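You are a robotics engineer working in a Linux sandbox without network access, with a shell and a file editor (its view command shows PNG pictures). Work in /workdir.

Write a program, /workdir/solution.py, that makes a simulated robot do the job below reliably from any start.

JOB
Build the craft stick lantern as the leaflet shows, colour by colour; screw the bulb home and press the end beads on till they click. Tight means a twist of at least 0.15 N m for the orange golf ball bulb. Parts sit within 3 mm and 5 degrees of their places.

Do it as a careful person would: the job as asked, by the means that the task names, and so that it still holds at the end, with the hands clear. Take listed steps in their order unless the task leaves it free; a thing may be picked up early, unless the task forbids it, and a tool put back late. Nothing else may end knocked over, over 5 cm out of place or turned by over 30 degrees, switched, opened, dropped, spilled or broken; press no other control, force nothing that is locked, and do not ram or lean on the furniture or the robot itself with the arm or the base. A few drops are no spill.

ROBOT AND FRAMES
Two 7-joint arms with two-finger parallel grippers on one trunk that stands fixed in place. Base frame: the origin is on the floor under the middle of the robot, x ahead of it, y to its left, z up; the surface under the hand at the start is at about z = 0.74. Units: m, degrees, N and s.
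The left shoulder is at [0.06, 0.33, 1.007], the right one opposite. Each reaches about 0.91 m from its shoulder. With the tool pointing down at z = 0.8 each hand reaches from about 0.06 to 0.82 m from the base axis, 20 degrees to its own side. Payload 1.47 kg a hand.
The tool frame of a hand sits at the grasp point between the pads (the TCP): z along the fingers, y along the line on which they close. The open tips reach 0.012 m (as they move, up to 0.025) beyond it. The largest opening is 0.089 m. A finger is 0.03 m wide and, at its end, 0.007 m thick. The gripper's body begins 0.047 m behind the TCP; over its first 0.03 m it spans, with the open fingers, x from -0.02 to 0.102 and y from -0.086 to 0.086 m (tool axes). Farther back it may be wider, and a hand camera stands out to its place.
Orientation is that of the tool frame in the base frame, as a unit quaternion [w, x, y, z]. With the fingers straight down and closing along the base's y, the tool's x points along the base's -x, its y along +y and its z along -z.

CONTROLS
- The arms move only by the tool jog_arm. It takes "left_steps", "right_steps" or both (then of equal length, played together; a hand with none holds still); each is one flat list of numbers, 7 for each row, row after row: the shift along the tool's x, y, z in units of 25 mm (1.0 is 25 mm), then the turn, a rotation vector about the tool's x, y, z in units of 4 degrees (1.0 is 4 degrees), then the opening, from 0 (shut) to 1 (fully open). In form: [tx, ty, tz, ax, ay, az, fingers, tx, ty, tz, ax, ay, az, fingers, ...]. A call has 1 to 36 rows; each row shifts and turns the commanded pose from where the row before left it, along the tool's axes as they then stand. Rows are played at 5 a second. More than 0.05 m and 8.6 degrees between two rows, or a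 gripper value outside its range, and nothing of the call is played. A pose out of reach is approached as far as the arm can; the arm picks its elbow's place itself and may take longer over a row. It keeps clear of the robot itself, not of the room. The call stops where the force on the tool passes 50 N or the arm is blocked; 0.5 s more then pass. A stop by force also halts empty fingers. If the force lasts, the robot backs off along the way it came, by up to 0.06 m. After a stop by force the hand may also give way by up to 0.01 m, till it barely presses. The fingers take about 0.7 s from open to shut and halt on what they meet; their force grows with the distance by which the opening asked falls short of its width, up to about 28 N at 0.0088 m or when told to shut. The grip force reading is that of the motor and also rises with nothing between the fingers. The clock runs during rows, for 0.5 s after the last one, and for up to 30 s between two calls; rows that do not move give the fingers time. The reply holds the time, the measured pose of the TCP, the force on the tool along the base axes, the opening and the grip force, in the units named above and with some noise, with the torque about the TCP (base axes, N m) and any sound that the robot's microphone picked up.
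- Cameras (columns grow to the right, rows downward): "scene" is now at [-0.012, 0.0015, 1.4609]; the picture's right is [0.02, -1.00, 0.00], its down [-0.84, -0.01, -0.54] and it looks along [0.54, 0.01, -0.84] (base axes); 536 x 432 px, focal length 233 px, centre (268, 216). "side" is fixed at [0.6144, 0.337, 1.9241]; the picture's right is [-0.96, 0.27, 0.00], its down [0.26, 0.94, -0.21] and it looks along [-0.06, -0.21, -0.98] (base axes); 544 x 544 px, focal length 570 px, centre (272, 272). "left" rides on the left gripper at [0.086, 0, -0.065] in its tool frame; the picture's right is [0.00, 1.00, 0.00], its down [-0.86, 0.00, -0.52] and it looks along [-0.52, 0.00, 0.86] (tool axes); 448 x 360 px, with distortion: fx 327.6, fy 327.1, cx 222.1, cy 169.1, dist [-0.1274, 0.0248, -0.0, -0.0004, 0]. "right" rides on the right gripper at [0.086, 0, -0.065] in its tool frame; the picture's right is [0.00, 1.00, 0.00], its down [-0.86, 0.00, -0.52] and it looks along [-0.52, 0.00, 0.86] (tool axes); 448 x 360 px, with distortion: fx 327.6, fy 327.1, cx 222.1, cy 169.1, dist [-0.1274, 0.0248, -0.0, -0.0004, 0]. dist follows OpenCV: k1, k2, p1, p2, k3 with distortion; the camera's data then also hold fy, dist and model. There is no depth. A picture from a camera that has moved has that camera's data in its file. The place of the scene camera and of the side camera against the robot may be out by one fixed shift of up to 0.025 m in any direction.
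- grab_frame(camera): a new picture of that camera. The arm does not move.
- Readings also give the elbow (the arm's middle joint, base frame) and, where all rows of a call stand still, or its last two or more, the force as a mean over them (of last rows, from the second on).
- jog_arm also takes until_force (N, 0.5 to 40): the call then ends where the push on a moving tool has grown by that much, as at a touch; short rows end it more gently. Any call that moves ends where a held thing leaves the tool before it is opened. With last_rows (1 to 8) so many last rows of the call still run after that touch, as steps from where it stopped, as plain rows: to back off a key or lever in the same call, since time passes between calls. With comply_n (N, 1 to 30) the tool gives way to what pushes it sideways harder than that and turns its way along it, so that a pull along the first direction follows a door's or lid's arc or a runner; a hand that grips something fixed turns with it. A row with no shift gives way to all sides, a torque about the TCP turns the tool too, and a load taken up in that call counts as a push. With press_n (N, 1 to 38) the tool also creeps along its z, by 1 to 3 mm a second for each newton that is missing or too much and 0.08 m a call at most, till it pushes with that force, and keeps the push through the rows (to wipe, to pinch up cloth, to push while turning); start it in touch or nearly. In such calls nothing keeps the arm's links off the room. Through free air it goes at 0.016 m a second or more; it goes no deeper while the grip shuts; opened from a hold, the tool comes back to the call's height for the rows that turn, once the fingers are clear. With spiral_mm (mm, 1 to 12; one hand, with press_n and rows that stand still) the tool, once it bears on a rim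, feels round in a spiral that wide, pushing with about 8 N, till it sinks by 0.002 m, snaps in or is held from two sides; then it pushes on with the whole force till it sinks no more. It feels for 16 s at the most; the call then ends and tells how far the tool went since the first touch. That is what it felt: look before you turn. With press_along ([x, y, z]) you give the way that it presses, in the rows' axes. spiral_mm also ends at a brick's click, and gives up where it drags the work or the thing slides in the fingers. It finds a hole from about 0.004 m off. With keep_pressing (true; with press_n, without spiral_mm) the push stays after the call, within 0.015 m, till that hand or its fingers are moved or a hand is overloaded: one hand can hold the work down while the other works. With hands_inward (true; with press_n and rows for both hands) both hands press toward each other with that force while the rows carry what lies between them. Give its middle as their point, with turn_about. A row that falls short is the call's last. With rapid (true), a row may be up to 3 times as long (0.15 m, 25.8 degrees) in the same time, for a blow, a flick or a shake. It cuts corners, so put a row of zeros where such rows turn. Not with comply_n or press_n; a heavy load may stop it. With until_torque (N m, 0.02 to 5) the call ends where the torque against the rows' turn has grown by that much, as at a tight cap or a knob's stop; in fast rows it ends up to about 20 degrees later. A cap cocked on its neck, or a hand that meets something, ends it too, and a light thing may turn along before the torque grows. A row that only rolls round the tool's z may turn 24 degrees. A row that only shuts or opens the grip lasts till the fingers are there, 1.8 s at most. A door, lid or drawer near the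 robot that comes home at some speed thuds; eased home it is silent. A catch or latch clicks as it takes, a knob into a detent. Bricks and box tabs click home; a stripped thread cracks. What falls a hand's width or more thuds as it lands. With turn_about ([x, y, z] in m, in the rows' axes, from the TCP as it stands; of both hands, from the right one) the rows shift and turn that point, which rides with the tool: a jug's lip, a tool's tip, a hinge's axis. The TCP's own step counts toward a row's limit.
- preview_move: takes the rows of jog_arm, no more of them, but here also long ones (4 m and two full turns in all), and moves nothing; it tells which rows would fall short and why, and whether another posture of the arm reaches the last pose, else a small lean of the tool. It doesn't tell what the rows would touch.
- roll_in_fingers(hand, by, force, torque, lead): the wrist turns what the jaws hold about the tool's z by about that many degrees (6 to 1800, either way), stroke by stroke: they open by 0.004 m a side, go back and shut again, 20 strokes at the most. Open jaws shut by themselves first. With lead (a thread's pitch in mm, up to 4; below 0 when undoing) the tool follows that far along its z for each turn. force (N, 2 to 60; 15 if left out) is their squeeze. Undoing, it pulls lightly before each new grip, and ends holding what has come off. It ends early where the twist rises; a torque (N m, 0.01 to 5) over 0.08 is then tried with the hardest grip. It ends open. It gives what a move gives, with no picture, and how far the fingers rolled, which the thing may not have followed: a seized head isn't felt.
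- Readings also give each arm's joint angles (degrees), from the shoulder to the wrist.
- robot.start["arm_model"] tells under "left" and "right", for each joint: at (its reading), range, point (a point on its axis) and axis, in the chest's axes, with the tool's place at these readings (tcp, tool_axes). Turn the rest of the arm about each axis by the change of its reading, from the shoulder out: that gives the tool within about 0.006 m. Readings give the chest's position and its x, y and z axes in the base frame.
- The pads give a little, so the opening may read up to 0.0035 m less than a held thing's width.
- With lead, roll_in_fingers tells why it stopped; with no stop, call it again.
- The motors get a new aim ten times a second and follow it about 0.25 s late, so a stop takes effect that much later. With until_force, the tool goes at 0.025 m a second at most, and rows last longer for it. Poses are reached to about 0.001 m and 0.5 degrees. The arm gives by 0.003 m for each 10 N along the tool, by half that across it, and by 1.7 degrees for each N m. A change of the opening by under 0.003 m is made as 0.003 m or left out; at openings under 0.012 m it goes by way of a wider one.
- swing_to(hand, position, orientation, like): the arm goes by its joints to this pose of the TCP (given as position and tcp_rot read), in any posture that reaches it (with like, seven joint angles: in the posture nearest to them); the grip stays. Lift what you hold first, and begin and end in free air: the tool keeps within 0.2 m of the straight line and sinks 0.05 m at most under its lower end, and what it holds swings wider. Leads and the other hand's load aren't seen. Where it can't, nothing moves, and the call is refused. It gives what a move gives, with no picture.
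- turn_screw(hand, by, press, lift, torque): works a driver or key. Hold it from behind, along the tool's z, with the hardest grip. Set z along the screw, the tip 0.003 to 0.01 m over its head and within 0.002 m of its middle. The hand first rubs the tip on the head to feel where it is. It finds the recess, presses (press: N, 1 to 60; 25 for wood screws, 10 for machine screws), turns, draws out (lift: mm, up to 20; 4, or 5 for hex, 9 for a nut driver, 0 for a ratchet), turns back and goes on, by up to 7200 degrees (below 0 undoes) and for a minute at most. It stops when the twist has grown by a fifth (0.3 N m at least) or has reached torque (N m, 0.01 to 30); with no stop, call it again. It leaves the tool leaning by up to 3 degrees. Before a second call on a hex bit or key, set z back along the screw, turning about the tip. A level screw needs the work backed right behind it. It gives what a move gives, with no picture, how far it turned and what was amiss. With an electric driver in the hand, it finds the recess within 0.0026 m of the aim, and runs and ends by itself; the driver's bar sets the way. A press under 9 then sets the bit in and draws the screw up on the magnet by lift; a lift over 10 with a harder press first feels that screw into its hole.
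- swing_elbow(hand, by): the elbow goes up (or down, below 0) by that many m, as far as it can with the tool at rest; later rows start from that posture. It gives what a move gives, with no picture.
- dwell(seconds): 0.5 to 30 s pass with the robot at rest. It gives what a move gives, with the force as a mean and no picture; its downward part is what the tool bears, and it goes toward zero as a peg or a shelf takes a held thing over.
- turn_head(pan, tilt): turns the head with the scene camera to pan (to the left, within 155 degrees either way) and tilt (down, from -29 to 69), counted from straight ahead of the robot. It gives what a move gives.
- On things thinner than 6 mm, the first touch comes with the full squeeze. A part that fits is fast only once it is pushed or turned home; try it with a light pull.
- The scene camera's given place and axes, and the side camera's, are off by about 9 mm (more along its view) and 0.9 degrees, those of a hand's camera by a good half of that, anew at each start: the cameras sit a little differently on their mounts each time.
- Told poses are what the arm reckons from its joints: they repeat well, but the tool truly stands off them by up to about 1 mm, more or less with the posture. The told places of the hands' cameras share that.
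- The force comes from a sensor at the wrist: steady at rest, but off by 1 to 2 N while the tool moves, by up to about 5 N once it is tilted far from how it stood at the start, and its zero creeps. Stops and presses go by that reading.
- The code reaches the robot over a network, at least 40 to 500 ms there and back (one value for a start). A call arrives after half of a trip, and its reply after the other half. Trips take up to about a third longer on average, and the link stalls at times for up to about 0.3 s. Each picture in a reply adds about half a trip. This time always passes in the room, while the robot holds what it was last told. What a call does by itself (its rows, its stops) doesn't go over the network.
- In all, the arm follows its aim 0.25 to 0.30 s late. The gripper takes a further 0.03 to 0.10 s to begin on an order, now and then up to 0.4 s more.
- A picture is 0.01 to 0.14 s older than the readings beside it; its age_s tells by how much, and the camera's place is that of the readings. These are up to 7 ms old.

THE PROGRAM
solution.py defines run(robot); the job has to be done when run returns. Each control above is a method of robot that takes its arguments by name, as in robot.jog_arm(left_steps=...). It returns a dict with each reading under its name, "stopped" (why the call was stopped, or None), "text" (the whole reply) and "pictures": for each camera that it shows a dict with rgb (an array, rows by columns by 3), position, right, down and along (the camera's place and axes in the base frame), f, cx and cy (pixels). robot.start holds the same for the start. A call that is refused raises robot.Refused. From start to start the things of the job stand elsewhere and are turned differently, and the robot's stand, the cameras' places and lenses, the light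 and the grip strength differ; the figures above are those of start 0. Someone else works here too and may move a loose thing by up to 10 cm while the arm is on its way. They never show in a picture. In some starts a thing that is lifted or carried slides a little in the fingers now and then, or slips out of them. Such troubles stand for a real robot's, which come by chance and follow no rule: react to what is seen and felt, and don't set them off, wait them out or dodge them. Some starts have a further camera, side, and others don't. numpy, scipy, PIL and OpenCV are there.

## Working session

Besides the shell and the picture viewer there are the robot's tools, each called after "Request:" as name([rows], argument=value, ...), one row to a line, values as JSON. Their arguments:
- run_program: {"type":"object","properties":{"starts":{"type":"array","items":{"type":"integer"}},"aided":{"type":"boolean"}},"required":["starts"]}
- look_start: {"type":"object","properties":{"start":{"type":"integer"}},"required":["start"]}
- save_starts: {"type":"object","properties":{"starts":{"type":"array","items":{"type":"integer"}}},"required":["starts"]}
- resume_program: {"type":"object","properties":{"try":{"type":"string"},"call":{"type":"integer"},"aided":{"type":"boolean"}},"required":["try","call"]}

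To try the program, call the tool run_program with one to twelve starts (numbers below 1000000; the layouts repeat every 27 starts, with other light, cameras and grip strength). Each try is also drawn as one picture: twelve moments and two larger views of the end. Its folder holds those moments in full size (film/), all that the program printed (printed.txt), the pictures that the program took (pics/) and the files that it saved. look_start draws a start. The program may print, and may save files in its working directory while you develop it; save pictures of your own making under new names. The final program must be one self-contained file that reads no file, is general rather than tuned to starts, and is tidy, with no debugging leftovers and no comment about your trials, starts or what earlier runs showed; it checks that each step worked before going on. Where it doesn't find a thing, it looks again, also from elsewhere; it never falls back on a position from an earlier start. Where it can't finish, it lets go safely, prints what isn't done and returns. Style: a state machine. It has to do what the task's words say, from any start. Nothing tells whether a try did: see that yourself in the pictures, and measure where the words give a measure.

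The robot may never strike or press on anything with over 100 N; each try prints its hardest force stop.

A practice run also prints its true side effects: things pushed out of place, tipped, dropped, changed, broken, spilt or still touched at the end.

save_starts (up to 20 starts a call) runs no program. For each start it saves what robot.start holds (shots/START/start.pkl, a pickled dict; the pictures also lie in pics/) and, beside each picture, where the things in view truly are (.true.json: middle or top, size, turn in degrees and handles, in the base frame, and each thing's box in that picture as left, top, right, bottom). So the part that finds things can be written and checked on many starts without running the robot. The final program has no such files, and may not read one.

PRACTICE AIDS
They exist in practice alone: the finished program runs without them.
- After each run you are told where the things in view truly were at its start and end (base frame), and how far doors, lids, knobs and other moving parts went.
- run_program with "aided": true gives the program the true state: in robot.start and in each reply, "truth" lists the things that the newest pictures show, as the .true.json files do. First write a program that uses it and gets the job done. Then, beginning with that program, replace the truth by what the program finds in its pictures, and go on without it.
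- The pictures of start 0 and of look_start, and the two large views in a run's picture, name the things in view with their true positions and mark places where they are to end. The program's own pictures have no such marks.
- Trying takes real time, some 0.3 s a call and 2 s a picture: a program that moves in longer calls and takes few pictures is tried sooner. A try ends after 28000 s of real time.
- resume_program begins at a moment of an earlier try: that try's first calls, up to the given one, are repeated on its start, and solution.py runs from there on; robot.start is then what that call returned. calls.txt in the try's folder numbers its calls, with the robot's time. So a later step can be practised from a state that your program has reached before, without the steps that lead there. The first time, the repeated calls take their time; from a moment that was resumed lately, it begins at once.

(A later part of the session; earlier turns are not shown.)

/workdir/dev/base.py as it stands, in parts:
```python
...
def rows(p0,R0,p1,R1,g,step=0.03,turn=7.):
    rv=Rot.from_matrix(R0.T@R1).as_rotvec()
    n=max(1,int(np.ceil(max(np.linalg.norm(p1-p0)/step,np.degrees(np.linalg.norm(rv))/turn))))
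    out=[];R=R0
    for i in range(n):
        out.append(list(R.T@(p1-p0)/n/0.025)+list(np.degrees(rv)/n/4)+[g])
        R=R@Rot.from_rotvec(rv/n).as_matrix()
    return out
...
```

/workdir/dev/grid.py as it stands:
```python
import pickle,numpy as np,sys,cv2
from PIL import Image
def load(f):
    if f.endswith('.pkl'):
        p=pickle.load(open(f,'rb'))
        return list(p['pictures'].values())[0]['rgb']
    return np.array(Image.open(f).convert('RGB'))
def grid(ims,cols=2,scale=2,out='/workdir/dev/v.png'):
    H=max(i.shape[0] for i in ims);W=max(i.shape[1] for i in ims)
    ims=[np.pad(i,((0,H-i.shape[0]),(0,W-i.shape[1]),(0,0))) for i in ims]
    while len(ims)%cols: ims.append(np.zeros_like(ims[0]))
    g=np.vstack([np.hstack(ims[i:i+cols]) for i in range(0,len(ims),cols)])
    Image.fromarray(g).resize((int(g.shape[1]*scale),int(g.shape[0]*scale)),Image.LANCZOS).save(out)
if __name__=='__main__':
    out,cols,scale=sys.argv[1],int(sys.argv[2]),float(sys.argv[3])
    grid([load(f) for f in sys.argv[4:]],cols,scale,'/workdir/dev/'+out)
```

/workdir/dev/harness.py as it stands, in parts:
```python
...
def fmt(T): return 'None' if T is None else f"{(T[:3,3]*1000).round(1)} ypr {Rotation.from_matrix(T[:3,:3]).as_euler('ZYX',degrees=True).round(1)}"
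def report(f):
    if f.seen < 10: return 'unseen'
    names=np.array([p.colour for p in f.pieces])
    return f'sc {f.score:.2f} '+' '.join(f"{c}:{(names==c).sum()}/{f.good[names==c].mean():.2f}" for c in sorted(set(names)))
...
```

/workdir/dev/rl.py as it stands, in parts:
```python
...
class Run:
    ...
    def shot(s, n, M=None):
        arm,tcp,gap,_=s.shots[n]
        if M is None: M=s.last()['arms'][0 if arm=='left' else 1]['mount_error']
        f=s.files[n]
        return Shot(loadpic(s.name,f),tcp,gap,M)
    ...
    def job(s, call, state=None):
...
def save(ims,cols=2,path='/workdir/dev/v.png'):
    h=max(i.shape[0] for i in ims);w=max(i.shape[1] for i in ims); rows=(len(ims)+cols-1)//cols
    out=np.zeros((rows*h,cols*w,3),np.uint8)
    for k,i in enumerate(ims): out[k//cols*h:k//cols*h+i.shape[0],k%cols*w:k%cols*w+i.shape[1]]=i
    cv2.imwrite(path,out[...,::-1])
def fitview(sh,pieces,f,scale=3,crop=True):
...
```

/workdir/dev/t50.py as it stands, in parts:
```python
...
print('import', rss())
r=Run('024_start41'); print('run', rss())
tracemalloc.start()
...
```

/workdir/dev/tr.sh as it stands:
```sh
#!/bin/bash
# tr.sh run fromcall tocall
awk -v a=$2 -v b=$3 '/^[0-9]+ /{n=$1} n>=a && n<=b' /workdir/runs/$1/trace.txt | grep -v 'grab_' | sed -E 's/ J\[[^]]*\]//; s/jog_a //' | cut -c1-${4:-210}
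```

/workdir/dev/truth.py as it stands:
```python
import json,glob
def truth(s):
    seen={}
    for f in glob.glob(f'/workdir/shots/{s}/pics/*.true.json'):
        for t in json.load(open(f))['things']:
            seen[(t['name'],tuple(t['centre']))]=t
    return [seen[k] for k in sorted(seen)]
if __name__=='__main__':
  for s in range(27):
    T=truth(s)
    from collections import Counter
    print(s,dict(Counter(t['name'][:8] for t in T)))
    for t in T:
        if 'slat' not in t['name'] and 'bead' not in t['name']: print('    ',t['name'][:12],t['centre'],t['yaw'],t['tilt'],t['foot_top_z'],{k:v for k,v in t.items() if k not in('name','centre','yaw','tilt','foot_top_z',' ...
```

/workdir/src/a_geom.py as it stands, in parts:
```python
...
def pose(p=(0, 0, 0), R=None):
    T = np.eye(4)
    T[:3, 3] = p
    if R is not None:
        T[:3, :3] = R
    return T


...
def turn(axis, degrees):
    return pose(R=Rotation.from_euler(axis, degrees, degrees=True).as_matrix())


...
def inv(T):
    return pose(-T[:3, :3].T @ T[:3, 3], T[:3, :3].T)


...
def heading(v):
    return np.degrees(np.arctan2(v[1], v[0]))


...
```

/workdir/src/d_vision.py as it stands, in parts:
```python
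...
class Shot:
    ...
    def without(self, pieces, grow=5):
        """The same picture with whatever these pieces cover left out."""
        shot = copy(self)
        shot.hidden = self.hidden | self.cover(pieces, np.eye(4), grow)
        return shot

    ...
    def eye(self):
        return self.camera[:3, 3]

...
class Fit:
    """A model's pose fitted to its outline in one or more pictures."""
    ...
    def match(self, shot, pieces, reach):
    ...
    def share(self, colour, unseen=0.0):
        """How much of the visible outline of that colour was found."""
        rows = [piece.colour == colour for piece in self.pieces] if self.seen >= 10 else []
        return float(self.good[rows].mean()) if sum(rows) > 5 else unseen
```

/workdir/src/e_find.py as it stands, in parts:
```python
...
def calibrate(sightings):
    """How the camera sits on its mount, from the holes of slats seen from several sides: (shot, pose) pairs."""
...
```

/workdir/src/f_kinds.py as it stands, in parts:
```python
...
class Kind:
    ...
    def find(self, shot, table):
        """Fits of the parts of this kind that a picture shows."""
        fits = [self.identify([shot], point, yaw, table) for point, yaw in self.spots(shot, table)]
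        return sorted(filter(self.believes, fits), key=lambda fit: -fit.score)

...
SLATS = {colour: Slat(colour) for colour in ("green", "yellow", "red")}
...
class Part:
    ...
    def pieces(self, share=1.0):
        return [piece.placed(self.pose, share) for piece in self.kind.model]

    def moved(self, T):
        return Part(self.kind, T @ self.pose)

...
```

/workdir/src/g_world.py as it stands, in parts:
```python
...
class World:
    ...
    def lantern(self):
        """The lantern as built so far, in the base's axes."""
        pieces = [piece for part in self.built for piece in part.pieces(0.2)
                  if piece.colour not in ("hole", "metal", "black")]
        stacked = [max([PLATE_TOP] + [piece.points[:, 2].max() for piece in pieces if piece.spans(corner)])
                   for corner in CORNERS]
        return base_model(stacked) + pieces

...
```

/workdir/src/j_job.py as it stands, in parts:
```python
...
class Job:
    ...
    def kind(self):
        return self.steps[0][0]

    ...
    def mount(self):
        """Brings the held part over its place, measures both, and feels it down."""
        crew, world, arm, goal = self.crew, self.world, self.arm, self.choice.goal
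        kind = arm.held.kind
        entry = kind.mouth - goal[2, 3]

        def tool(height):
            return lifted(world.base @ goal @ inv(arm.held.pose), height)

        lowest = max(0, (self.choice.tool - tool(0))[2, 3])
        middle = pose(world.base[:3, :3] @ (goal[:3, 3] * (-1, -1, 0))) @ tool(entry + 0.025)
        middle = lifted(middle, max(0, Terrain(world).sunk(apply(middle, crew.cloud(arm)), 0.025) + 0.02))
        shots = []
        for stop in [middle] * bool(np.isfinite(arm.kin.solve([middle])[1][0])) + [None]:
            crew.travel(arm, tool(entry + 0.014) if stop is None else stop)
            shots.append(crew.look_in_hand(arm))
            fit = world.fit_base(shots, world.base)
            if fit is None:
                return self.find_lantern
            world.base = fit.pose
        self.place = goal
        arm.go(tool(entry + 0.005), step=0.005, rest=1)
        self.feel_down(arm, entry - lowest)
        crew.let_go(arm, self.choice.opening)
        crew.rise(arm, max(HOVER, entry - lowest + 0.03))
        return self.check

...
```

View /workdir/dev/v.png

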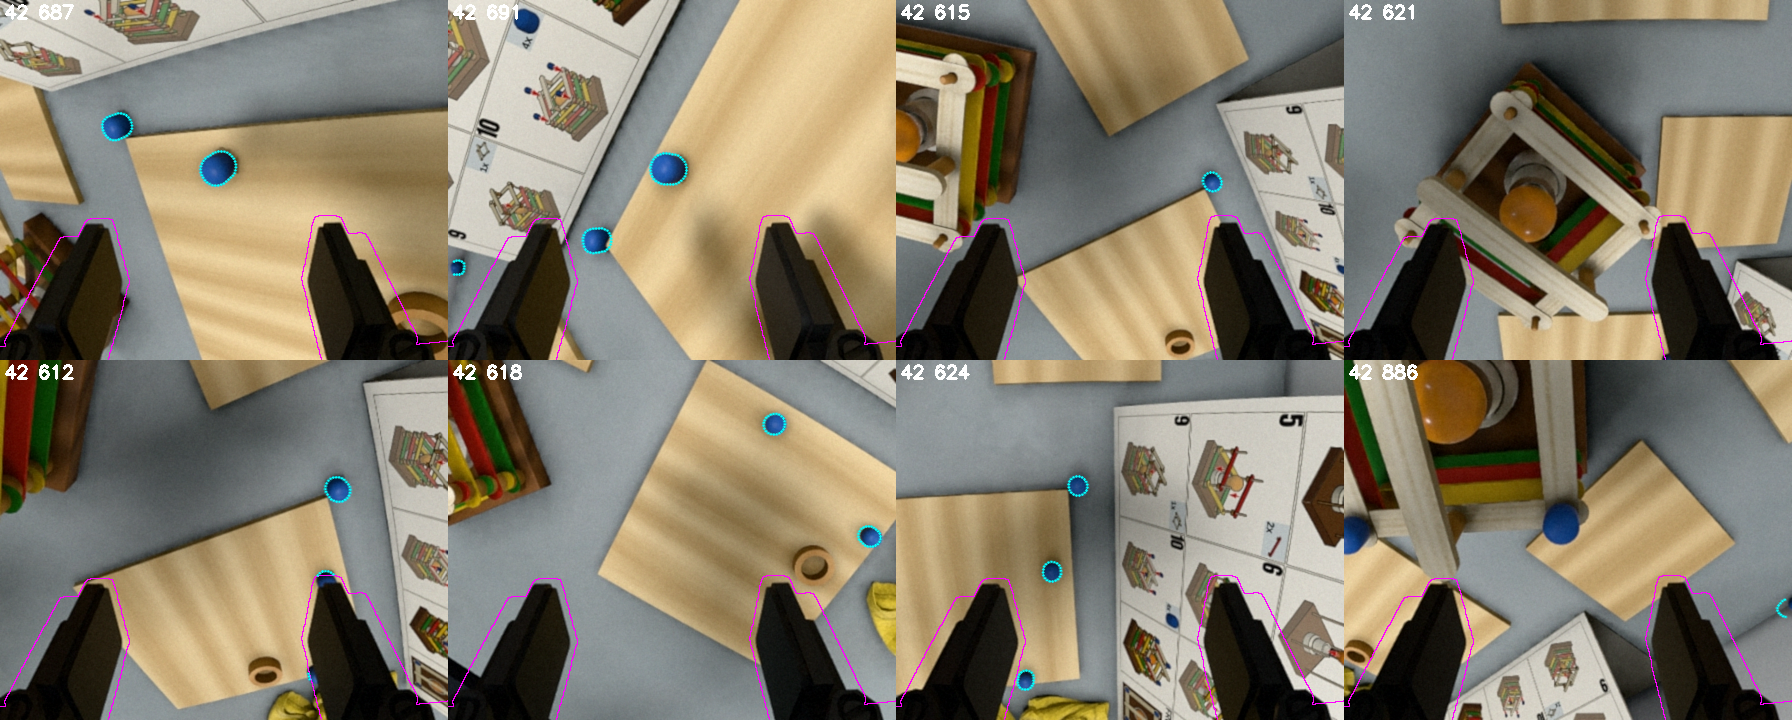

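View /workdir/runs/024_start42/film.png

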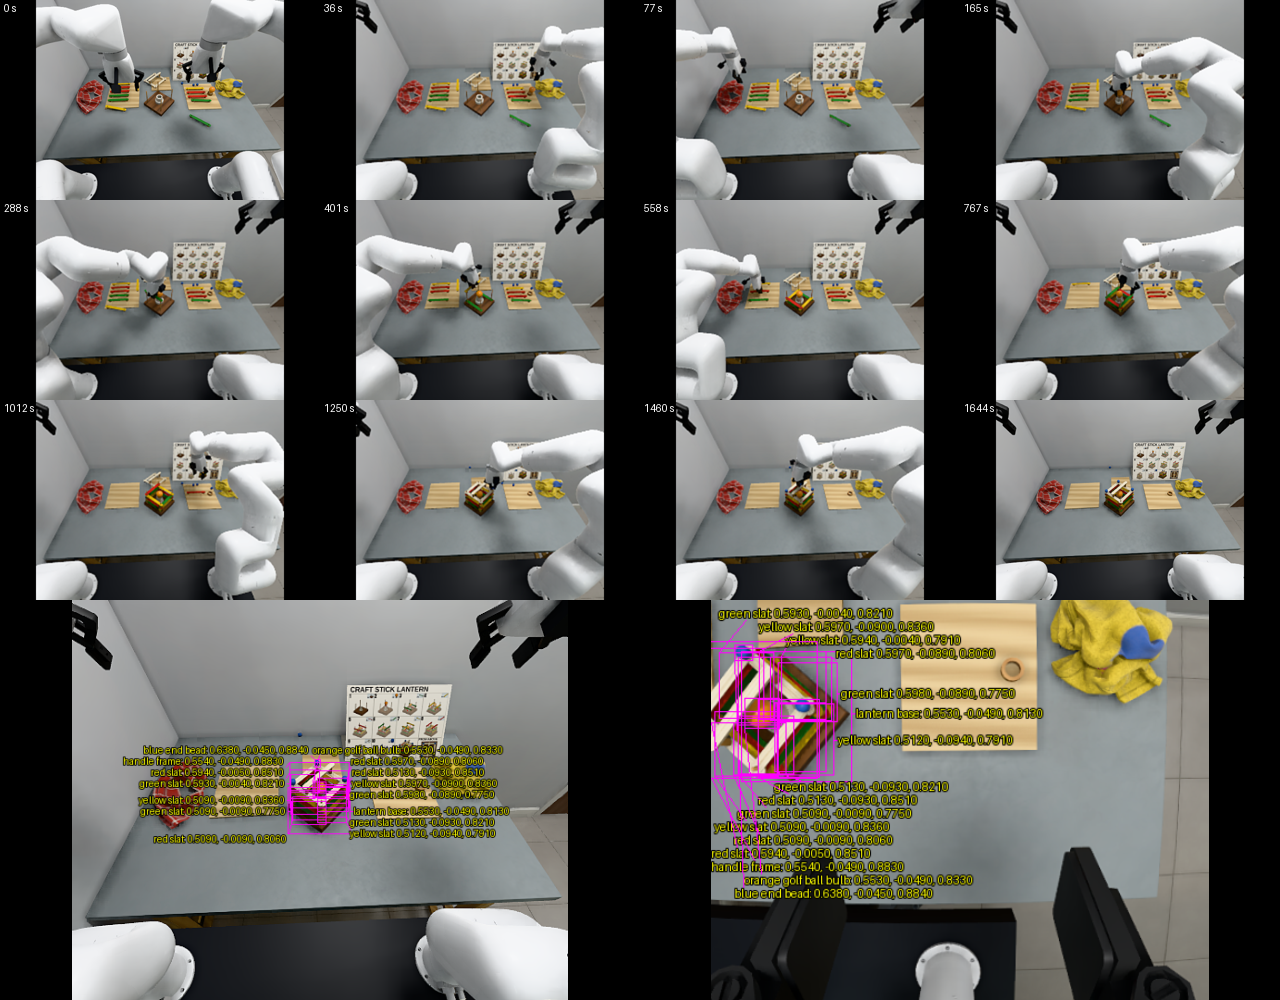

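```bash
cd /workdir/dev && grep -B8 -H '^== find_lantern' ../runs/02[04]_start*/trace.txt | grep -E '(== find_lan)' | cut -c9-90; cat > t52.py <<'EOF'
from rl import *
ims=[]
for name in ['024_start42','024_start41','024_start44','024_start49']:
    r=Run(name)
    for i,(n,st,d) in enumerate(r.snaps):
        if st!='find_lantern': continue
        prev=r.snaps[i-1]; job=r.job(n,'find_lantern'); w=job.world
        ns=[k for k in sorted(r.shots) if prev[0]<k<=n]
        shots=[r.shot(k) for k in ns]
        if job.arm.held: shots=[s.without(job.arm.held.moved(s.tool).pieces()) for s in shots]
        level = pose((*w.base[:2, 3], w.table)) @ turn("z", heading(w.base[:3, 0]))
        f=Fit(shots,w.lantern(),level,(0.003,0.003,0.001,0.1,0.1,1.8),(6,4,3,2.5,2))
        print(name,n,prev[1],ns,round(f.support,2),report(f),fmt(inv(w.base)@f.pose))
        im=fitview(shots[-1],w.lantern(),f,1,False); im=cv2.resize(im,None,fx=1,fy=1); cv2.putText(im,name[-2:]+' '+str(n),(4,18),0,0.6,(255,255,255),2); ims.append(im)
save(ims,4)
EOF
python t52.py
```

```text
020_start12/trace.txt:== find_lantern green slat call 198 t 384.5 tries 0
020_start19/trace.txt:== find_lantern bulb call 79 t 149.1 tries 0
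020_start19/trace.txt:== find_lantern green slat call 382 t 636.6 tries 0
020_start2/trace.txt:== find_lantern green slat call 200 t 384.8 tries 0
020_start8/trace.txt:== find_lantern green slat call 127 t 259.7 tries 0
024_start41/trace.txt:== find_lantern green slat call 127 t 279.4 tries 0
024_start41/trace.txt:== find_lantern red slat call 505 t 1018.7 tries 0
024_start41/trace.txt:== find_lantern red slat call 513 t 1037.7 tries 1
024_start41/trace.txt:== find_lantern red slat call 521 t 1054.0 tries 2
024_start41/trace.txt:== find_lantern bead call 772 t 1497.0 tries 0
024_start42/trace.txt:== find_lantern bead call 769 t 1441.5 tries 0
024_start42/trace.txt:== find_lantern bead call 778 t 1460.3 tries 1
024_start42/trace.txt:== find_lantern bead call 786 t 1478.2 tries 2
024_start42/trace.txt:== find_lantern bead call 794 t 1496.1 tries 3
024_start44/trace.txt:== find_lantern bead call 754 t 1281.1 tries 0
024_start44/trace.txt:== find_lantern bead call 822 t 1418.5 tries 0
024_start45/trace.txt:== find_lantern green slat call 129 t 268.5 tries 0
024_start48/trace.txt:== find_lantern green slat call 129 t 261.3 tries 0
024_start49/trace.txt:== find_lantern bead call 820 t 1355.2 tries 0
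024_start42 769 mount [769] 0.82 blue:90/0.63/+0.12 brown:71/0.75/-0.75 china:50/0.78/+0.06 cream:562/0.92/-0.05 foot:36/0.86/+0.46 green:77/0.95/+0.41 orange:53/0.89/+0.17 post:17/0.47/+0.37 red:89/0.64/+0.84 white:29/0.93/+0.29 yellow:88/0.51/+0.19 [-0.5 -0.6  0.7] ypr [-0.02  0.03  0.04]
024_start42 778 mount [778] 0.82 blue:91/0.70/-0.01 brown:69/0.67/-0.82 china:52/0.81/-0.10 cream:565/0.91/-0.05 foot:36/0.83/+0.45 green:78/0.94/+0.31 orange:53/0.96/+0.35 post:17/0.41/+0.32 red:92/0.59/+0.75 white:29/0.97/+0.31 yellow:89/0.60/+0.30 [ 0.2 -0.8  0.9] ypr [0.35 0.02 0.07]
024_start42 786 mount [786] 0.83 blue:91/0.68/+0.01 brown:64/0.69/-0.80 china:52/0.83/-0.06 cream:556/0.93/-0.06 foot:38/0.82/+0.29 green:81/0.94/+0.36 orange:55/0.95/+0.27 post:18/0.39/+0.31 red:95/0.74/+0.73 white:31/0.77/+0.25 yellow:87/0.52/+0.11 [-0.4 -0.4  0.6] ypr [0.46 0.02 0.06]
024_start42 794 mount [794] 0.82 blue:91/0.56/+0.03 brown:61/0.70/-0.88 china:52/0.81/+0.02 cream:553/0.92/-0.06 foot:40/0.75/+0.33 green:85/0.94/+0.40 orange:55/0.91/+0.15 post:18/0.44/+0.42 red:96/0.74/+0.82 white:31/0.87/+0.17 yellow:87/0.53/+0.21 [ 0.5 -0.8  0.9] ypr [0.35 0.02 0.05]
024_start41 127 mount [127] 0.38 brown:157/0.33/-0.05 china:19/0.68/+0.09 orange:27/0.52/+0.04 post:324/0.37/-0.15 white:4/0.75/+0.19 [0.2 2.1 1. ] ypr [ 0.35  0.24 -0.1 ]
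024_start41 505 mount [505] 0.27 brown:59/0.54/-0.06 china:24/0.08/+0.92 foot:47/0.34/+0.49 green:283/0.20/-0.01 orange:33/0.06/-0.43 post:171/0.44/+0.22 red:18/0.56/-0.35 yellow:311/0.21/-0.10 [0.5 1.  1.4] ypr [0.37 0.06 0.03]
024_start41 513 mount [513] 0.22 brown:56/0.54/-0.49 china:25/0.00/+0.00 foot:44/0.34/+0.43 green:281/0.20/+0.09 orange:33/0.00/+0.00 post:168/0.40/+0.07 red:17/0.24/-1.03 yellow:306/0.11/-0.11 [-1.8  0.1  0.2] ypr [ 0.6  -0.01  0.02]
024_start41 521 mount [521] 0.53 brown:58/0.57/-0.11 china:24/0.79/+0.41 foot:43/0.44/-0.07 green:277/0.79/-0.02 orange:31/0.52/+0.40 post:170/0.31/+0.06 red:17/0.06/+1.07 white:3/0.33/-0.14 yellow:308/0.43/+0.08 [-0.3  1.6  0.6] ypr [-0.63 -0.01  0.02]
024_start41 772 mount [772] 0.89 blue:58/0.64/-0.31 brown:43/0.98/+0.10 china:29/1.00/+0.39 cream:526/1.00/-0.13 foot:1/1.00/-0.20 green:83/0.94/+0.29 orange:28/0.75/+0.34 post:32/0.50/+0.19 red:105/0.53/+0.16 white:4/0.50/+0.05 yellow:72/0.92/-0.21 [-0.   0.3 -0. ] ypr [-0.06 -0.01  0.03]
024_start44 754 mount [751, 754] 0.8 blue:49/0.63/-0.39 brown:108/0.93/-0.33 china:64/0.88/-0.06 cream:857/0.86/-0.05 foot:135/0.87/+0.28 green:339/0.77/-0.01 hole:10/0.50/-0.74 orange:158/0.75/+0.33 post:44/0.48/-0.14 red:312/0.64/+0.18 rim:60/0.90/-0.36 white:51/0.75/+0.17 yellow:233/0.88/+0.18 [ 0.1  0.1 -0.2] ypr [0.26 0.05 0.03]
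024_start44 822 mount [819, 822] 0.76 blue:181/0.68/-0.17 brown:139/0.88/-0.03 china:51/0.86/-0.01 cream:684/0.86/-0.14 foot:124/0.69/+0.30 green:235/0.60/+0.07 orange:69/0.78/+0.31 post:14/0.43/-0.34 red:257/0.66/+0.14 rim:127/0.92/-0.13 white:29/0.69/+0.30 yellow:235/0.71/+0.05 [ 0.1  0.  -0. ] ypr [0.01 0.   0.  ]
024_start49 820 mount [817, 820] 0.83 blue:112/0.83/+0.18 brown:153/0.78/-0.02 china:33/0.97/+0.04 cream:882/0.90/-0.19 foot:135/0.81/+0.20 green:240/0.85/-0.07 hole:15/0.73/-0.89 orange:69/0.71/+0.29 post:28/0.50/-0.13 red:285/0.62/+0.31 rim:71/0.92/-0.59 white:16/0.75/+0.28 yellow:222/0.87/+0.50 [0.  0.1 0.4] ypr [ 0.1  -0.    0.02]
```

View /workdir/dev/v.png

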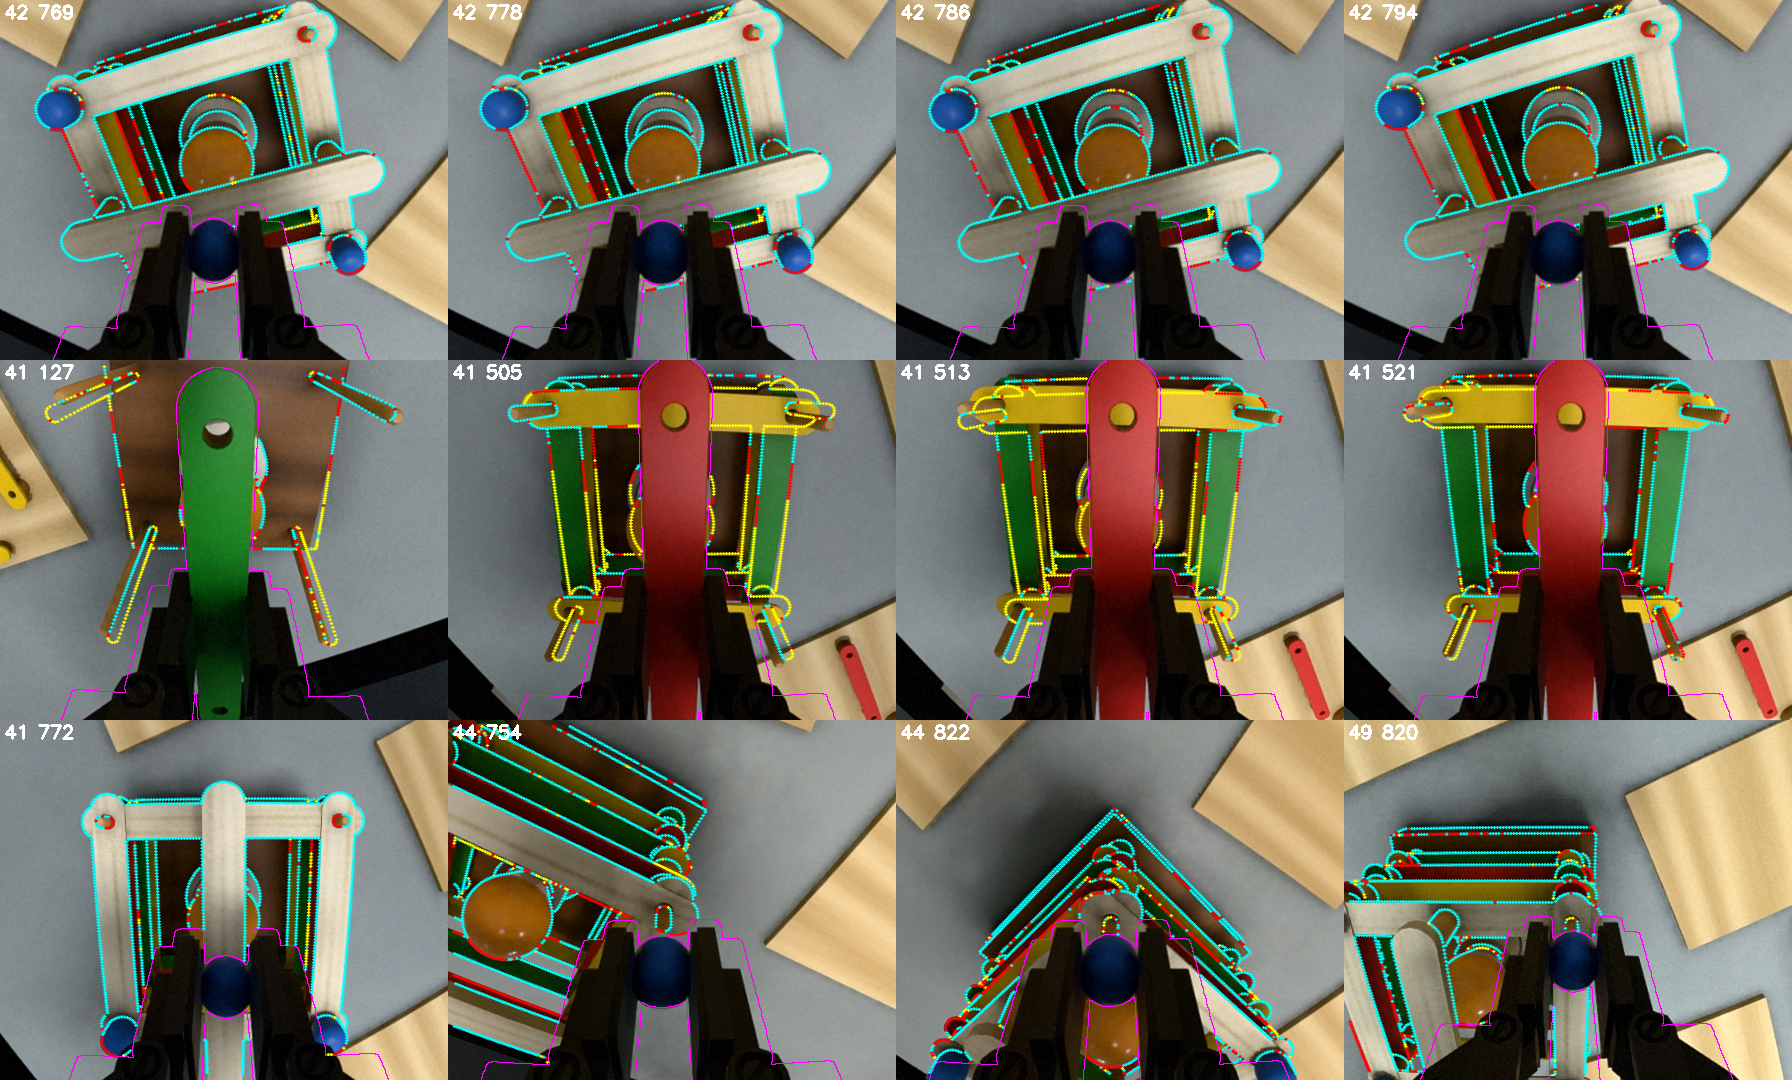

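```bash
cd /workdir/dev && ./tr.sh 024_start41 40 560 | grep -E '^(  base|== (mount|check|find|screw))' | cut -c1-140 | sed -E 's/ sc .*post/ post/' | awk 'NR<22 || NR>68'
```

```text
  base [553.4 165.9 740.3] ypr [63.6  0.  -0. ] ['[-0.1 -1.5  0.7] ypr [-1.5  0.3 -0.3]', '[-1.4  0.2  3. ] ypr [0.2 0.  0.3]'] [] 18
== mount bulb call 73 t 154.9 tries 0
  base [553.3 166.1 741. ] ypr [63.6  0.   0. ] post:229/0.96 white:65/0.74
  base [553.2 166.1 741. ] ypr [63.6  0.   0. ] post:465/0.97 white:135/0.74
== check bulb call 87 t 173.6 tries 0
  base [553.4 166.4 740.8] ypr [63.6  0.   0. ] post:221/0.92 white:44/0.70
== screw bulb call 89 t 174.6 tries 0
  base [555.1 167.  738.4] ypr [65.1 -0.3  0.1] post:286/0.94 white:54/0.65
== mount green slat call 123 t 274.0 tries 0
  base None None
== find_lantern green slat call 127 t 279.4 tries 0
== mount green slat call 132 t 287.5 tries 1
  base [556.1 167.6 738.8] ypr [62.  -0.3 -0. ] post:313/0.95
  base [556.  167.6 738.9] ypr [62.  -0.3 -0. ] post:445/0.71 white:50/0.5
== check green slat call 148 t 320.6 tries 1
  base [554.6 168.  739.2] ypr [62.1 -0.2 -0. ] post:186/0.95 white:50/0.84
== mount green slat call 171 t 353.5 tries 0
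  base [555.9 167.3 738.8] ypr [61.9 -0.3 -0. ] post:306/0.95
  base [556.3 167.1 738.8] ypr [62.3 -0.1 -0.1] sc 0.36 brown:182/0.82 china:85/0.79 foot:17/0.94 green:242/0.85 hole:19/0.47 orange:121/0.3
== check green slat call 185 t 375.6 tries 0
  base [556.9 167.3 738.5] ypr [62.2 -0.2  0. ] sc 0.40 brown:140/0.96 china:63/0.86 foot:8/0.88 green:107/0.41 hole:15/0.80 orange:89/0.73 
  base None None
== find_lantern red slat call 521 t 1054.0 tries 2
== mount red slat call 525 t 1062.3 tries 3
  base [553.5 167.5 740.9] ypr [61.2  0.   0. ] post:171/0.95
  base [553.6 167.5 741. ] ypr [61.2  0.  -0. ] sc 0.39 brown:121/0.99 china:86/0.91 foot:77/0.71 green:401/0.93 hole:12/0.75 orange:126/0.8
== check red slat call 539 t 1089.5 tries 3
  base [553.7 167.4 741. ] ypr [61.3  0.  -0. ] sc 0.36 brown:134/0.97 china:59/0.95 foot:35/0.66 green:149/0.88 hole:10/0.40 orange:85/0.87
== mount red slat call 560 t 1119.6 tries 0
```

```bash
cd /workdir/dev && cat > t53.py <<'EOF'
import re,glob,numpy as np
np.set_printoptions(precision=1,suppress=True,linewidth=200)
for f in sorted(glob.glob('/workdir/runs/02[04]_start*/trace.txt')):
    arm=None; st=None; rows=[]; first=None; spir=0; n=0
    for l in open(f):
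        m=re.match(r'\d+ grab_ camer=(\w+)',l)
        if m: arm=m.group(1)
        if l.startswith('== '): st=l.split()[1]; kind=l.split()[2]
        if 'spira' in l: spir+=1
        m=re.match(r'  base \[([^\]]*)\] ypr \[([^\]]*)\]',l)
        if m:
            v=np.array(m.group(1).split()+m.group(2).split(),float)
            if first is None: first=v; me=re.findall(r"'([^']*)'",l)[:2]
            elif st=='mount' and kind!='bulb': rows.append((arm,v))
    out=f.split('/')[3][2:]+f' z0 {first[2]}'
    d=[b[1][:3]-a[1][:3] if b[0]=='right' else a[1][:3]-b[1][:3] for a,b in zip(rows,rows[1:]) if a[0]!=b[0]]
    for a in ('left','right'):
        v=np.array([r[1] for r in rows if r[0]==a])
        if len(v): out+=f' {a[0]} z {np.median(v[:,2]):.1f}'
    print(out,'r-l',np.median(d,0) if d else '', 'spirals',spir,'of',len(rows)//2, [re.sub(r'\s+',' ',m) for m in me])
EOF
python t53.py
```

```text
0_start0 z0 740.3 r-l  spirals 0 of 0 ['[ 2.6 3.4 10.1] ypr [-0.3 0.6 -0.5]', '[-4. -0.5 -1.9] ypr [-0. -0.2 0.1]']
0_start12 z0 740.2 l z 739.8 r z 740.9 r-l [0.5 0.1 0.9] spirals 0 of 9 ['[ 1.6 -0.7 -4.7] ypr [-0.4 -0.5 0.2]', '[ 1.2 -2.4 -5. ] ypr [0.4 0.2 0.2]']
0_start14 z0 740.0 l z 739.8 r z 740.0 r-l [0.1 1.4 0.1] spirals 0 of 9 ['[ 0.1 -2. -0.9] ypr [ 0. 0.8 -0.1]', '[-0.9 3.3 3.5] ypr [ 0.1 -0. 0.1]']
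0_start19 z0 739.5 l z 740.8 r z 739.8 r-l [-0.2  0.5 -1. ] spirals 1 of 12 ['[-1.2 1.9 12.7] ypr [ 0.2 0.1 -0.7]', '[-3. 0. 0.6] ypr [ 0.3 -0. -0.1]']
0_start2 z0 740.2 l z 740.2 r z 740.4 r-l [0.3 1.  0.2] spirals 0 of 11 ['[ 1.6 1.6 -12.5] ypr [ 0.1 0.3 -0.6]', '[-2.1 1.4 -3. ] ypr [-0.2 -0.3 0. ]']
0_start23 z0 740.2 l z 739.1 r z 740.2 r-l [-0.1  0.6  1.1] spirals 3 of 17 ['[-0.7 2.2 -1.3] ypr [ 0.6 -0.6 0.6]', '[ 2.6 -0.2 5.2] ypr [ 0.3 -0.1 -0.1]']
0_start26 z0 740.1 l z 740.2 r z 740.3 r-l [-0.1  0.3  0.1] spirals 1 of 18 ['[-0.7 -0.4 -0.7] ypr [-0.4 -0.3 -0.4]', '[-0.5 -4.5 1.6] ypr [-0.1 0.1 -0.4]']
0_start3 z0 739.9 l z 739.9 r z 740.2 r-l [-0.4  0.2  0.4] spirals 1 of 17 ['[ 1.3 -6.4 7.5] ypr [ 1.2 0.6 -0.5]', '[-2. -1. -2.5] ypr [0.3 0.2 0.5]']
0_start5 z0 740.2 l z 739.4 r z 740.4 r-l [-0.2  0.6  0.9] spirals 0 of 9 ['[-3.4 3.7 -3.4] ypr [-0.4 0.2 -0.5]', '[-1.8 -2.2 0.2] ypr [-0.1 0.1 0.1]']
0_start6 z0 740.6 l z 740.9 r z 740.2 r-l [ 0.1  0.  -0.6] spirals 0 of 9 ['[-0.4 -0.5 6.3] ypr [ 0.3 -0.4 0.1]', '[ 4.5 -0.2 5.7] ypr [-0.8 0. -0.1]']
0_start7 z0 740.4 l z 740.3 r z 740.5 r-l [-0.6  0.8  0.3] spirals 1 of 9 ['[ 0.3 2.4 -1.6] ypr [-0.5 -0. 0. ]', '[6. 0.2 0.6] ypr [-0.1 -0. -0.2]']
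0_start8 z0 739.7 l z 740.5 r z 740.0 r-l [ 0.3 -1.5 -0.3] spirals 5 of 22 ['[ 0. -2.2 0.3] ypr [-0.2 0.2 -0.2]', '[-4.5 1.1 7.6] ypr [ 0.2 -0.1 0.2]']
4_start37 z0 740.1 l z 740.8 r z 740.1 r-l [ 0.3 -0.2 -0.8] spirals 1 of 17 ['[ 5.5 -1.2 0.2] ypr [-0.7 0.1 -0.2]', '[ 2.6 0.3 -2.6] ypr [ 0. -0.1 0.2]']
4_start40 z0 740.9 l z 739.8 r z 740.6 r-l [ 1.1 -0.6  0.9] spirals 2 of 18 ['[ 0.7 -7.5 -4.9] ypr [ 0.5 -0.1 -0.3]', '[ 2.8 -3.7 2.4] ypr [-0.7 0.3 0.1]']
4_start41 z0 740.3 l z 738.8 r z 740.9 r-l [-0.6 -0.1  1.9] spirals 6 of 16 ['[-0.1 -1.5 0.7] ypr [-1.5 0.3 -0.3]', '[-1.4 0.2 3. ] ypr [0.2 0. 0.3]']
4_start42 z0 740.4 l z 739.7 r z 740.2 r-l [0.2 0.9 0.5] spirals 3 of 16 ['[-2.4 2.5 9.5] ypr [ 0.6 0.4 -0.5]', '[ 3.6 0.4 -0.2] ypr [ 0.8 -0.1 -0. ]']
4_start43 z0 740.1 l z 740.2 r z 740.2 r-l [ 0.6 -0.2  0.2] spirals 0 of 4 ['[-2.8 -2.8 -2.8] ypr [-0.7 0. -0. ]', '[-3.5 -0.7 -2.7] ypr [ 0. -0.7 0.6]']
4_start44 z0 740.4 l z 739.7 r z 740.4 r-l [ 0.3 -0.3  0.6] spirals 0 of 18 ['[-6. -2.1 -6.1] ypr [-0.1 0.2 -0.2]', '[ 2.1 3.8 13.8] ypr [ 0.3 0.1 -0. ]']
4_start45 z0 740.1 l z 740.3 r z 740.5 r-l [-0.5  0.1  0.1] spirals 1 of 17 ['[ 8.2 1.6 -0.2] ypr [-0.2 -0.6 0.3]', '[ 3.2 -1.5 6.5] ypr [ 0.5 -0.6 -0. ]']
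4_start46 z0 739.9 l z 740.2 r z 739.8 r-l [-0.1  0.  -0.4] spirals 0 of 8 ['[ 0.6 -5.7 3.8] ypr [0.1 0.1 0. ]', '[-2.6 -0.4 -0.1] ypr [ 0.3 0.1 -0.2]']
4_start47 z0 739.7 l z 740.0 r z 739.7 r-l [-0.5 -0.7 -0.4] spirals 0 of 6 ['[-0.4 -2.5 -4.1] ypr [-0.1 -0. -0.6]', '[-1.9 3. -0.6] ypr [-0. -0.3 -0.7]']
4_start48 z0 740.0 l z 740.3 r z 740.2 r-l [-0.5 -0.1 -0.3] spirals 0 of 9 ['[ 0. -7.7 6.2] ypr [-0.1 0.3 0.1]', '[-6.6 -2.1 -3.4] ypr [ 0. -0.5 -0.1]']
4_start49 z0 740.1 l z 741.0 r z 740.1 r-l [ 0.4  0.1 -0.9] spirals 3 of 17 ['[-2.3 -3.9 10.5] ypr [ 0.5 -0.5 -0. ]', '[-2.6 4. -7.4] ypr [-0.1 -0. 0.6]']
4_start51 z0 739.9 l z 740.6 r z 739.8 r-l [ 1.4  0.  -0.7] spirals 0 of 8 ['[-0.1 -2.8 -0.5] ypr [ 0.6 -0.1 -0. ]', '[-0.4 -1.4 -4.9] ypr [-0.1 -0.1 0.3]']
```

```bash
cd /workdir/dev && cat > t54.py <<'EOF'
from rl import *
import lib
orig=lib.least_squares
last={}
def ls(f,x,**k):
    r=orig(f,x,**k); last['r']=r; return r
lib.least_squares=ls
for name in ['024_start41','024_start37','024_start40','024_start42','024_start44','024_start45','024_start49','020_start8','020_start23']:
    r=Run(name); end=[s[0] for s in r.snaps if s[1]=='choose'][0]
    ns=[n for n in sorted(r.shots) if n<=end]
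    for arm in ('left','right'):
        k=[n for n in ns if r.shots[n][0]==arm]
        k=k[-4:] if arm=='left' else k[1:5]
        sight=[]; cnt=[]
        for n in k:
            sh=r.shot(n,np.eye(4)); fits=[f for kind in SLATS.values() for f in kind.find(sh,0.74) if f.share('hole')>0.6]
            sight+=[(sh,f.pose) for f in fits]; cnt.append(len(fits))
        e=calibrate(sight)
        if e is None: print(name,arm,cnt,None); continue
        J=last['r'].jac; C=np.linalg.inv(J.T@J); sd=np.sqrt(np.diag(C))[:6]*0.2
        f=last['r'].fun
        print(name[-2:],arm,cnt,fmt(e),'sd',(sd[:3]*1000).round(2),np.degrees(sd[3:]).round(2),'res',np.percentile(np.abs(f[:40]),[50,90]).round(2))
        if name=='024_start41' and arm=='left': print(f.round(2))
EOF
python t54.py
```

```text
41 left [7, 7, 6, 6] [-0.1 -1.5  0.7] ypr [-1.47  0.31 -0.31] sd [0.27 0.26 0.27] [0.04 0.05 0.09] res [0.15 0.48]
[ 0.15  0.09 -0.08 -0.01  0.06  0.2  -0.12 -0.15 -0.21  0.12  0.1   0.31  0.05  0.24  0.01  0.46  0.32  0.03 -0.09 -0.09  0.05  0.26 -0.56  0.03  0.13  0.18 -0.24 -0.18
  0.03 -0.57  0.21 -0.72  0.08 -0.15  0.07 -0.83 -0.47 -0.08  0.34 -0.16  0.14 -0.7   0.04 -0.82  0.03 -0.1  -0.18 -0.18  0.28 -0.21 -0.23 -0.72  0.18 -0.18 -0.2  -0.78
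 -0.09  0.06 -0.47  0.04 -0.25  0.07 -0.41  0.02  0.08  0.04 -0.2   0.03  0.38 -0.45 -0.24 -0.2  -0.05  0.11 -0.08  0.03  0.06  0.15  0.08 -0.01 -0.11  0.11  0.    0.14
 -0.01  0.23 -0.05  0.4  -0.2  -0.03  0.26 -0.14  0.25  0.28 -0.02  0.26  0.08  0.03  0.51 -0.12  0.    0.07  0.08 -0.01  0.01 -0.03  0.12 -0.26 -0.06 -0.12 -0.12 -0.17
 -0.13 -0.15 -0.11  0.13 -0.08 -0.02  0.43 -0.22 -0.53 -0.18  0.02 -0.24 -0.05 -0.   -0.04  0.02 -0.09  0.09 -0.43  0.   -0.01  0.   -0.01 -0.01  0.    0.   -0.01  0.
 -0.01 -0.01  0.    0.02  0.01 -0.    0.    0.01  0.    0.01  0.01  0.01  0.01 -0.01  0.02  0.   -0.02  0.01 -0.01 -0.02  0.01 -0.    0.01  0.01 -0.02  0.01  0.01  0.
 -0.    0.01 -0.01  0.    0.  ]
41 right [5, 4, 5, 5] [-1.4  0.2  3. ] ypr [0.21 0.04 0.28] sd [0.27 0.23 0.26] [0.04 0.05 0.09] res [0.09 0.22]
37 left [7, 6, 6, 7] [ 5.5 -1.2  0.2] ypr [-0.71  0.06 -0.19] sd [0.26 0.2  0.22] [0.03 0.04 0.09] res [0.07 0.3 ]
37 right [5, 4, 4, 4] [ 2.6  0.3 -2.6] ypr [ 0.04 -0.09  0.17] sd [0.28 0.28 0.27] [0.05 0.05 0.1 ] res [0.06 0.19]
40 left [7, 7, 7, 7] [ 0.6 -7.4 -5. ] ypr [ 0.48 -0.1  -0.31] sd [0.26 0.21 0.23] [0.04 0.04 0.16] res [0.06 0.23]
40 right [4, 5, 5, 5] [ 2.8 -3.7  2.4] ypr [-0.67  0.28  0.06] sd [0.3  0.29 0.33] [0.05 0.05 0.1 ] res [0.17 0.36]
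42 left [7, 7, 7, 6] [-2.4  2.5  9.5] ypr [ 0.61  0.36 -0.45] sd [0.33 0.2  0.2 ] [0.04 0.06 0.12] res [0.18 1.15]
42 right [5, 4, 4, 4] [ 3.6  0.4 -0.2] ypr [ 0.76 -0.11 -0.05] sd [0.27 0.23 0.23] [0.04 0.05 0.1 ] res [0.06 0.16]
44 left [7, 7, 7, 7] [-6.  -2.1 -6.1] ypr [-0.14  0.15 -0.2 ] sd [0.23 0.2  0.2 ] [0.03 0.04 0.07] res [0.06 0.17]
44 right [5, 4, 4, 5] [ 2.1  3.8 13.8] ypr [ 0.35  0.13 -0.  ] sd [0.42 0.26 0.29] [0.04 0.08 0.12] res [0.13 0.67]
45 left [7, 6, 7, 7] [ 8.2  1.5 -0.1] ypr [-0.21 -0.6   0.26] sd [0.22 0.21 0.21] [0.03 0.04 0.09] res [0.1  0.25]
45 right [5, 5, 5, 5] [ 3.2 -1.5  6.5] ypr [ 0.51 -0.65 -0.01] sd [0.26 0.23 0.23] [0.04 0.05 0.1 ] res [0.11 0.27]
49 left [7, 5, 8, 6] [-2.  -4.  10.6] ypr [ 0.67 -0.49 -0.  ] sd [0.33 0.23 0.26] [0.04 0.06 0.13] res [0.16 0.74]
49 right [5, 4, 4, 4] [-2.6  4.  -7.4] ypr [-0.14 -0.03  0.56] sd [0.37 0.27 0.29] [0.05 0.07 0.12] res [0.12 0.31]
t8 left [7, 6, 7, 7] [ 0.  -2.2  0.3] ypr [-0.21  0.22 -0.25] sd [0.25 0.22 0.25] [0.04 0.04 0.09] res [0.14 0.63]
t8 right [5, 4, 5, 5] [-4.5  1.1  7.6] ypr [ 0.2  -0.08  0.23] sd [0.29 0.25 0.25] [0.04 0.05 0.11] res [0.1  0.47]
23 left [7, 7, 7, 7] [-0.7  2.2 -1.3] ypr [ 0.61 -0.59  0.6 ] sd [0.22 0.21 0.22] [0.03 0.04 0.07] res [0.1 0.2]
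23 right [5, 4, 4, 4] [ 2.5 -0.1  5.2] ypr [ 0.31 -0.14 -0.06] sd [0.35 0.31 0.35] [0.05 0.06 0.13] res [0.08 0.41]
```

```bash
cd /workdir/dev && cat > t55.py <<'EOF'
from rl import *
import lib
orig=lib.least_squares
last={}
def ls(f,x,**k):
    r=orig(f,x,**k); last['r']=r; return r
lib.least_squares=ls
def basez(r,arm,M):
    out=[]
    for i,(n,st,d) in enumerate(r.snaps[:-1]):
        if st!='mount' or d['arm']!=arm or r.snaps[i+1][1]!='check': continue
        job=r.job(n,'mount'); w=job.world
        k=[k for k in sorted(r.shots) if n<k][0]
        sh=r.shot(k,M); sh=sh.without(job.arm.held.moved(sh.tool).pieces())
        f=Fit([sh],w.lantern(),r.snaps[i+1][2]['world']['base'],(0.005,0.005,0.005,0.7,0.7,2),(8,6,4,3,2.5,2))
        out.append([f.pose[2,3]*1000,*np.degrees(f.pose[:2,2])])
        if len(out)==4: break
    return np.mean(out,0).round(2), np.std(out,0).round(2)
for name in ['024_start41','024_start42','024_start49','020_start8','020_start23','024_start40']:
    r=Run(name); end=[s[0] for s in r.snaps if s[1]=='choose'][0]
    ns=[n for n in sorted(r.shots) if n<=end]
    for arm in ('left','right'):
        k=[n for n in ns if r.shots[n][0]==arm]
        k=k[-4:] if arm=='left' else k[1:5]
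        e=np.eye(4)
        for it in range(2):
            sight=[]; cnt=[]
            for n in k:
                sh=r.shot(n,e); fits=[f for kind in SLATS.values() for f in kind.find(sh,0.74) if f.share('hole')>0.6]
                sight+=[(sh,f.pose) for f in fits]; cnt.append(len(fits))
            e=calibrate(sight)
            f=last['r'].fun
            print(name[-2:],arm,cnt,fmt(e),'res',np.percentile(np.abs(f[:60]),[50,90]).round(2),*basez(r,arm,e))
EOF
python t55.py
```

```text
41 left [7, 7, 6, 6] [-0.1 -1.5  0.7] ypr [-1.47  0.31 -0.31] res [0.17 0.59] [738.7   -0.22  -0.13] [0.05 0.43 0.29]
41 left [7, 7, 6, 6] [-0.1 -1.5  0.7] ypr [-1.46  0.31 -0.31] res [0.15 0.58] [738.67  -0.21  -0.13] [0.05 0.43 0.3 ]
41 right [5, 4, 5, 5] [-1.4  0.2  3. ] ypr [0.21 0.04 0.28] res [0.08 0.22] [741.     0.07   0.04] [0.06 0.05 0.03]
41 right [5, 4, 5, 5] [-1.4  0.2  3.2] ypr [0.2  0.05 0.28] res [0.09 0.22] [740.8    0.07   0.04] [0.06 0.05 0.03]
42 left [7, 7, 7, 6] [-2.4  2.5  9.5] ypr [ 0.61  0.36 -0.45] res [0.16 1.  ] [739.58   0.04   0.12] [0.09 0.04 0.23]
42 left [7, 7, 7, 6] [-3.3  2.4  9.7] ypr [ 0.78  0.54 -0.47] res [0.13 0.45] [739.39   0.04   0.28] [0.08 0.19 0.24]
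42 right [5, 4, 4, 4] [ 3.6  0.4 -0.2] ypr [ 0.76 -0.11 -0.05] res [0.06 0.15] [740.23   0.07   0.12] [0.13 0.08 0.04]
42 right [5, 4, 4, 4] [ 3.5  0.4 -0.2] ypr [ 0.74 -0.11 -0.05] res [0.05 0.16] [740.24   0.07   0.12] [0.12 0.08 0.04]
49 left [7, 5, 8, 6] [-2.  -4.  10.6] ypr [ 0.67 -0.49 -0.  ] res [0.14 0.74] [740.72   0.     0.04] [0.18 0.17 0.11]
49 left [7, 6, 7, 7] [-3.  -4.  10.9] ypr [ 0.52 -0.31 -0.01] res [0.1  0.31] [740.46   0.02   0.07] [0.19 0.22 0.14]
49 right [5, 4, 4, 4] [-2.6  4.  -7.4] ypr [-0.14 -0.03  0.56] res [0.1  0.29] [740.18  -0.     0.04] [0.05 0.02 0.08]
49 right [5, 4, 4, 4] [-2.6  4.1 -7.7] ypr [-0.12 -0.03  0.57] res [0.08 0.24] [740.48  -0.01   0.03] [0.04 0.03 0.08]
t8 left [7, 6, 7, 7] [ 0.  -2.2  0.3] ypr [-0.21  0.22 -0.25] res [0.13 0.49] [740.52  -0.08  -0.09] [0.15 0.09 0.07]
t8 left [7, 6, 7, 7] [-0.  -2.3  0.3] ypr [-0.21  0.22 -0.25] res [0.14 0.5 ] [740.51  -0.08  -0.09] [0.15 0.09 0.06]
t8 right [5, 4, 5, 5] [-4.5  1.1  7.6] ypr [ 0.2  -0.08  0.23] res [0.08 0.39] [739.99   0.     0.03] [0.18 0.06 0.07]
t8 right [5, 4, 5, 5] [-4.8  1.   7.7] ypr [ 0.27 -0.02  0.22] res [0.06 0.29] [739.83  -0.05   0.07] [0.18 0.09 0.04]
23 left [7, 7, 7, 7] [-0.7  2.2 -1.3] ypr [ 0.61 -0.59  0.6 ] res [0.1  0.27] [739.04  -0.03  -0.06] [0.22 0.03 0.06]
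23 left [7, 7, 7, 7] [-0.6  2.2 -1.4] ypr [ 0.63 -0.61  0.61] res [0.12 0.32] [739.17  -0.04  -0.06] [0.22 0.02 0.05]
23 right [5, 4, 4, 4] [ 2.5 -0.1  5.2] ypr [ 0.31 -0.14 -0.06] res [0.07 0.32] [740.28  -0.05   0.05] [0.18 0.06 0.05]
23 right [5, 4, 4, 4] [ 2.4 -0.2  5.5] ypr [ 0.31 -0.11 -0.06] res [0.07 0.26] [739.96  -0.06   0.06] [0.21 0.05 0.04]
40 left [7, 7, 7, 7] [ 0.6 -7.4 -5. ] ypr [ 0.48 -0.1  -0.31] res [0.06 0.22] [739.67  -0.03   0.03] [0.08 0.05 0.05]
40 left [7, 7, 7, 7] [ 0.7 -7.3 -5.3] ypr [ 0.41 -0.11 -0.29] res [0.08 0.25] [739.96  -0.06   0.  ] [0.09 0.07 0.07]
40 right [4, 5, 5, 5] [ 2.8 -3.7  2.4] ypr [-0.67  0.28  0.06] res [0.11 0.35] [740.8    0.03  -0.07] [0.35 0.07 0.11]
40 right [4, 5, 5, 5] [ 2.8 -3.8  2.7] ypr [-0.67  0.28  0.04] res [0.11 0.42] [740.55   0.04  -0.07] [0.36 0.07 0.11]
```

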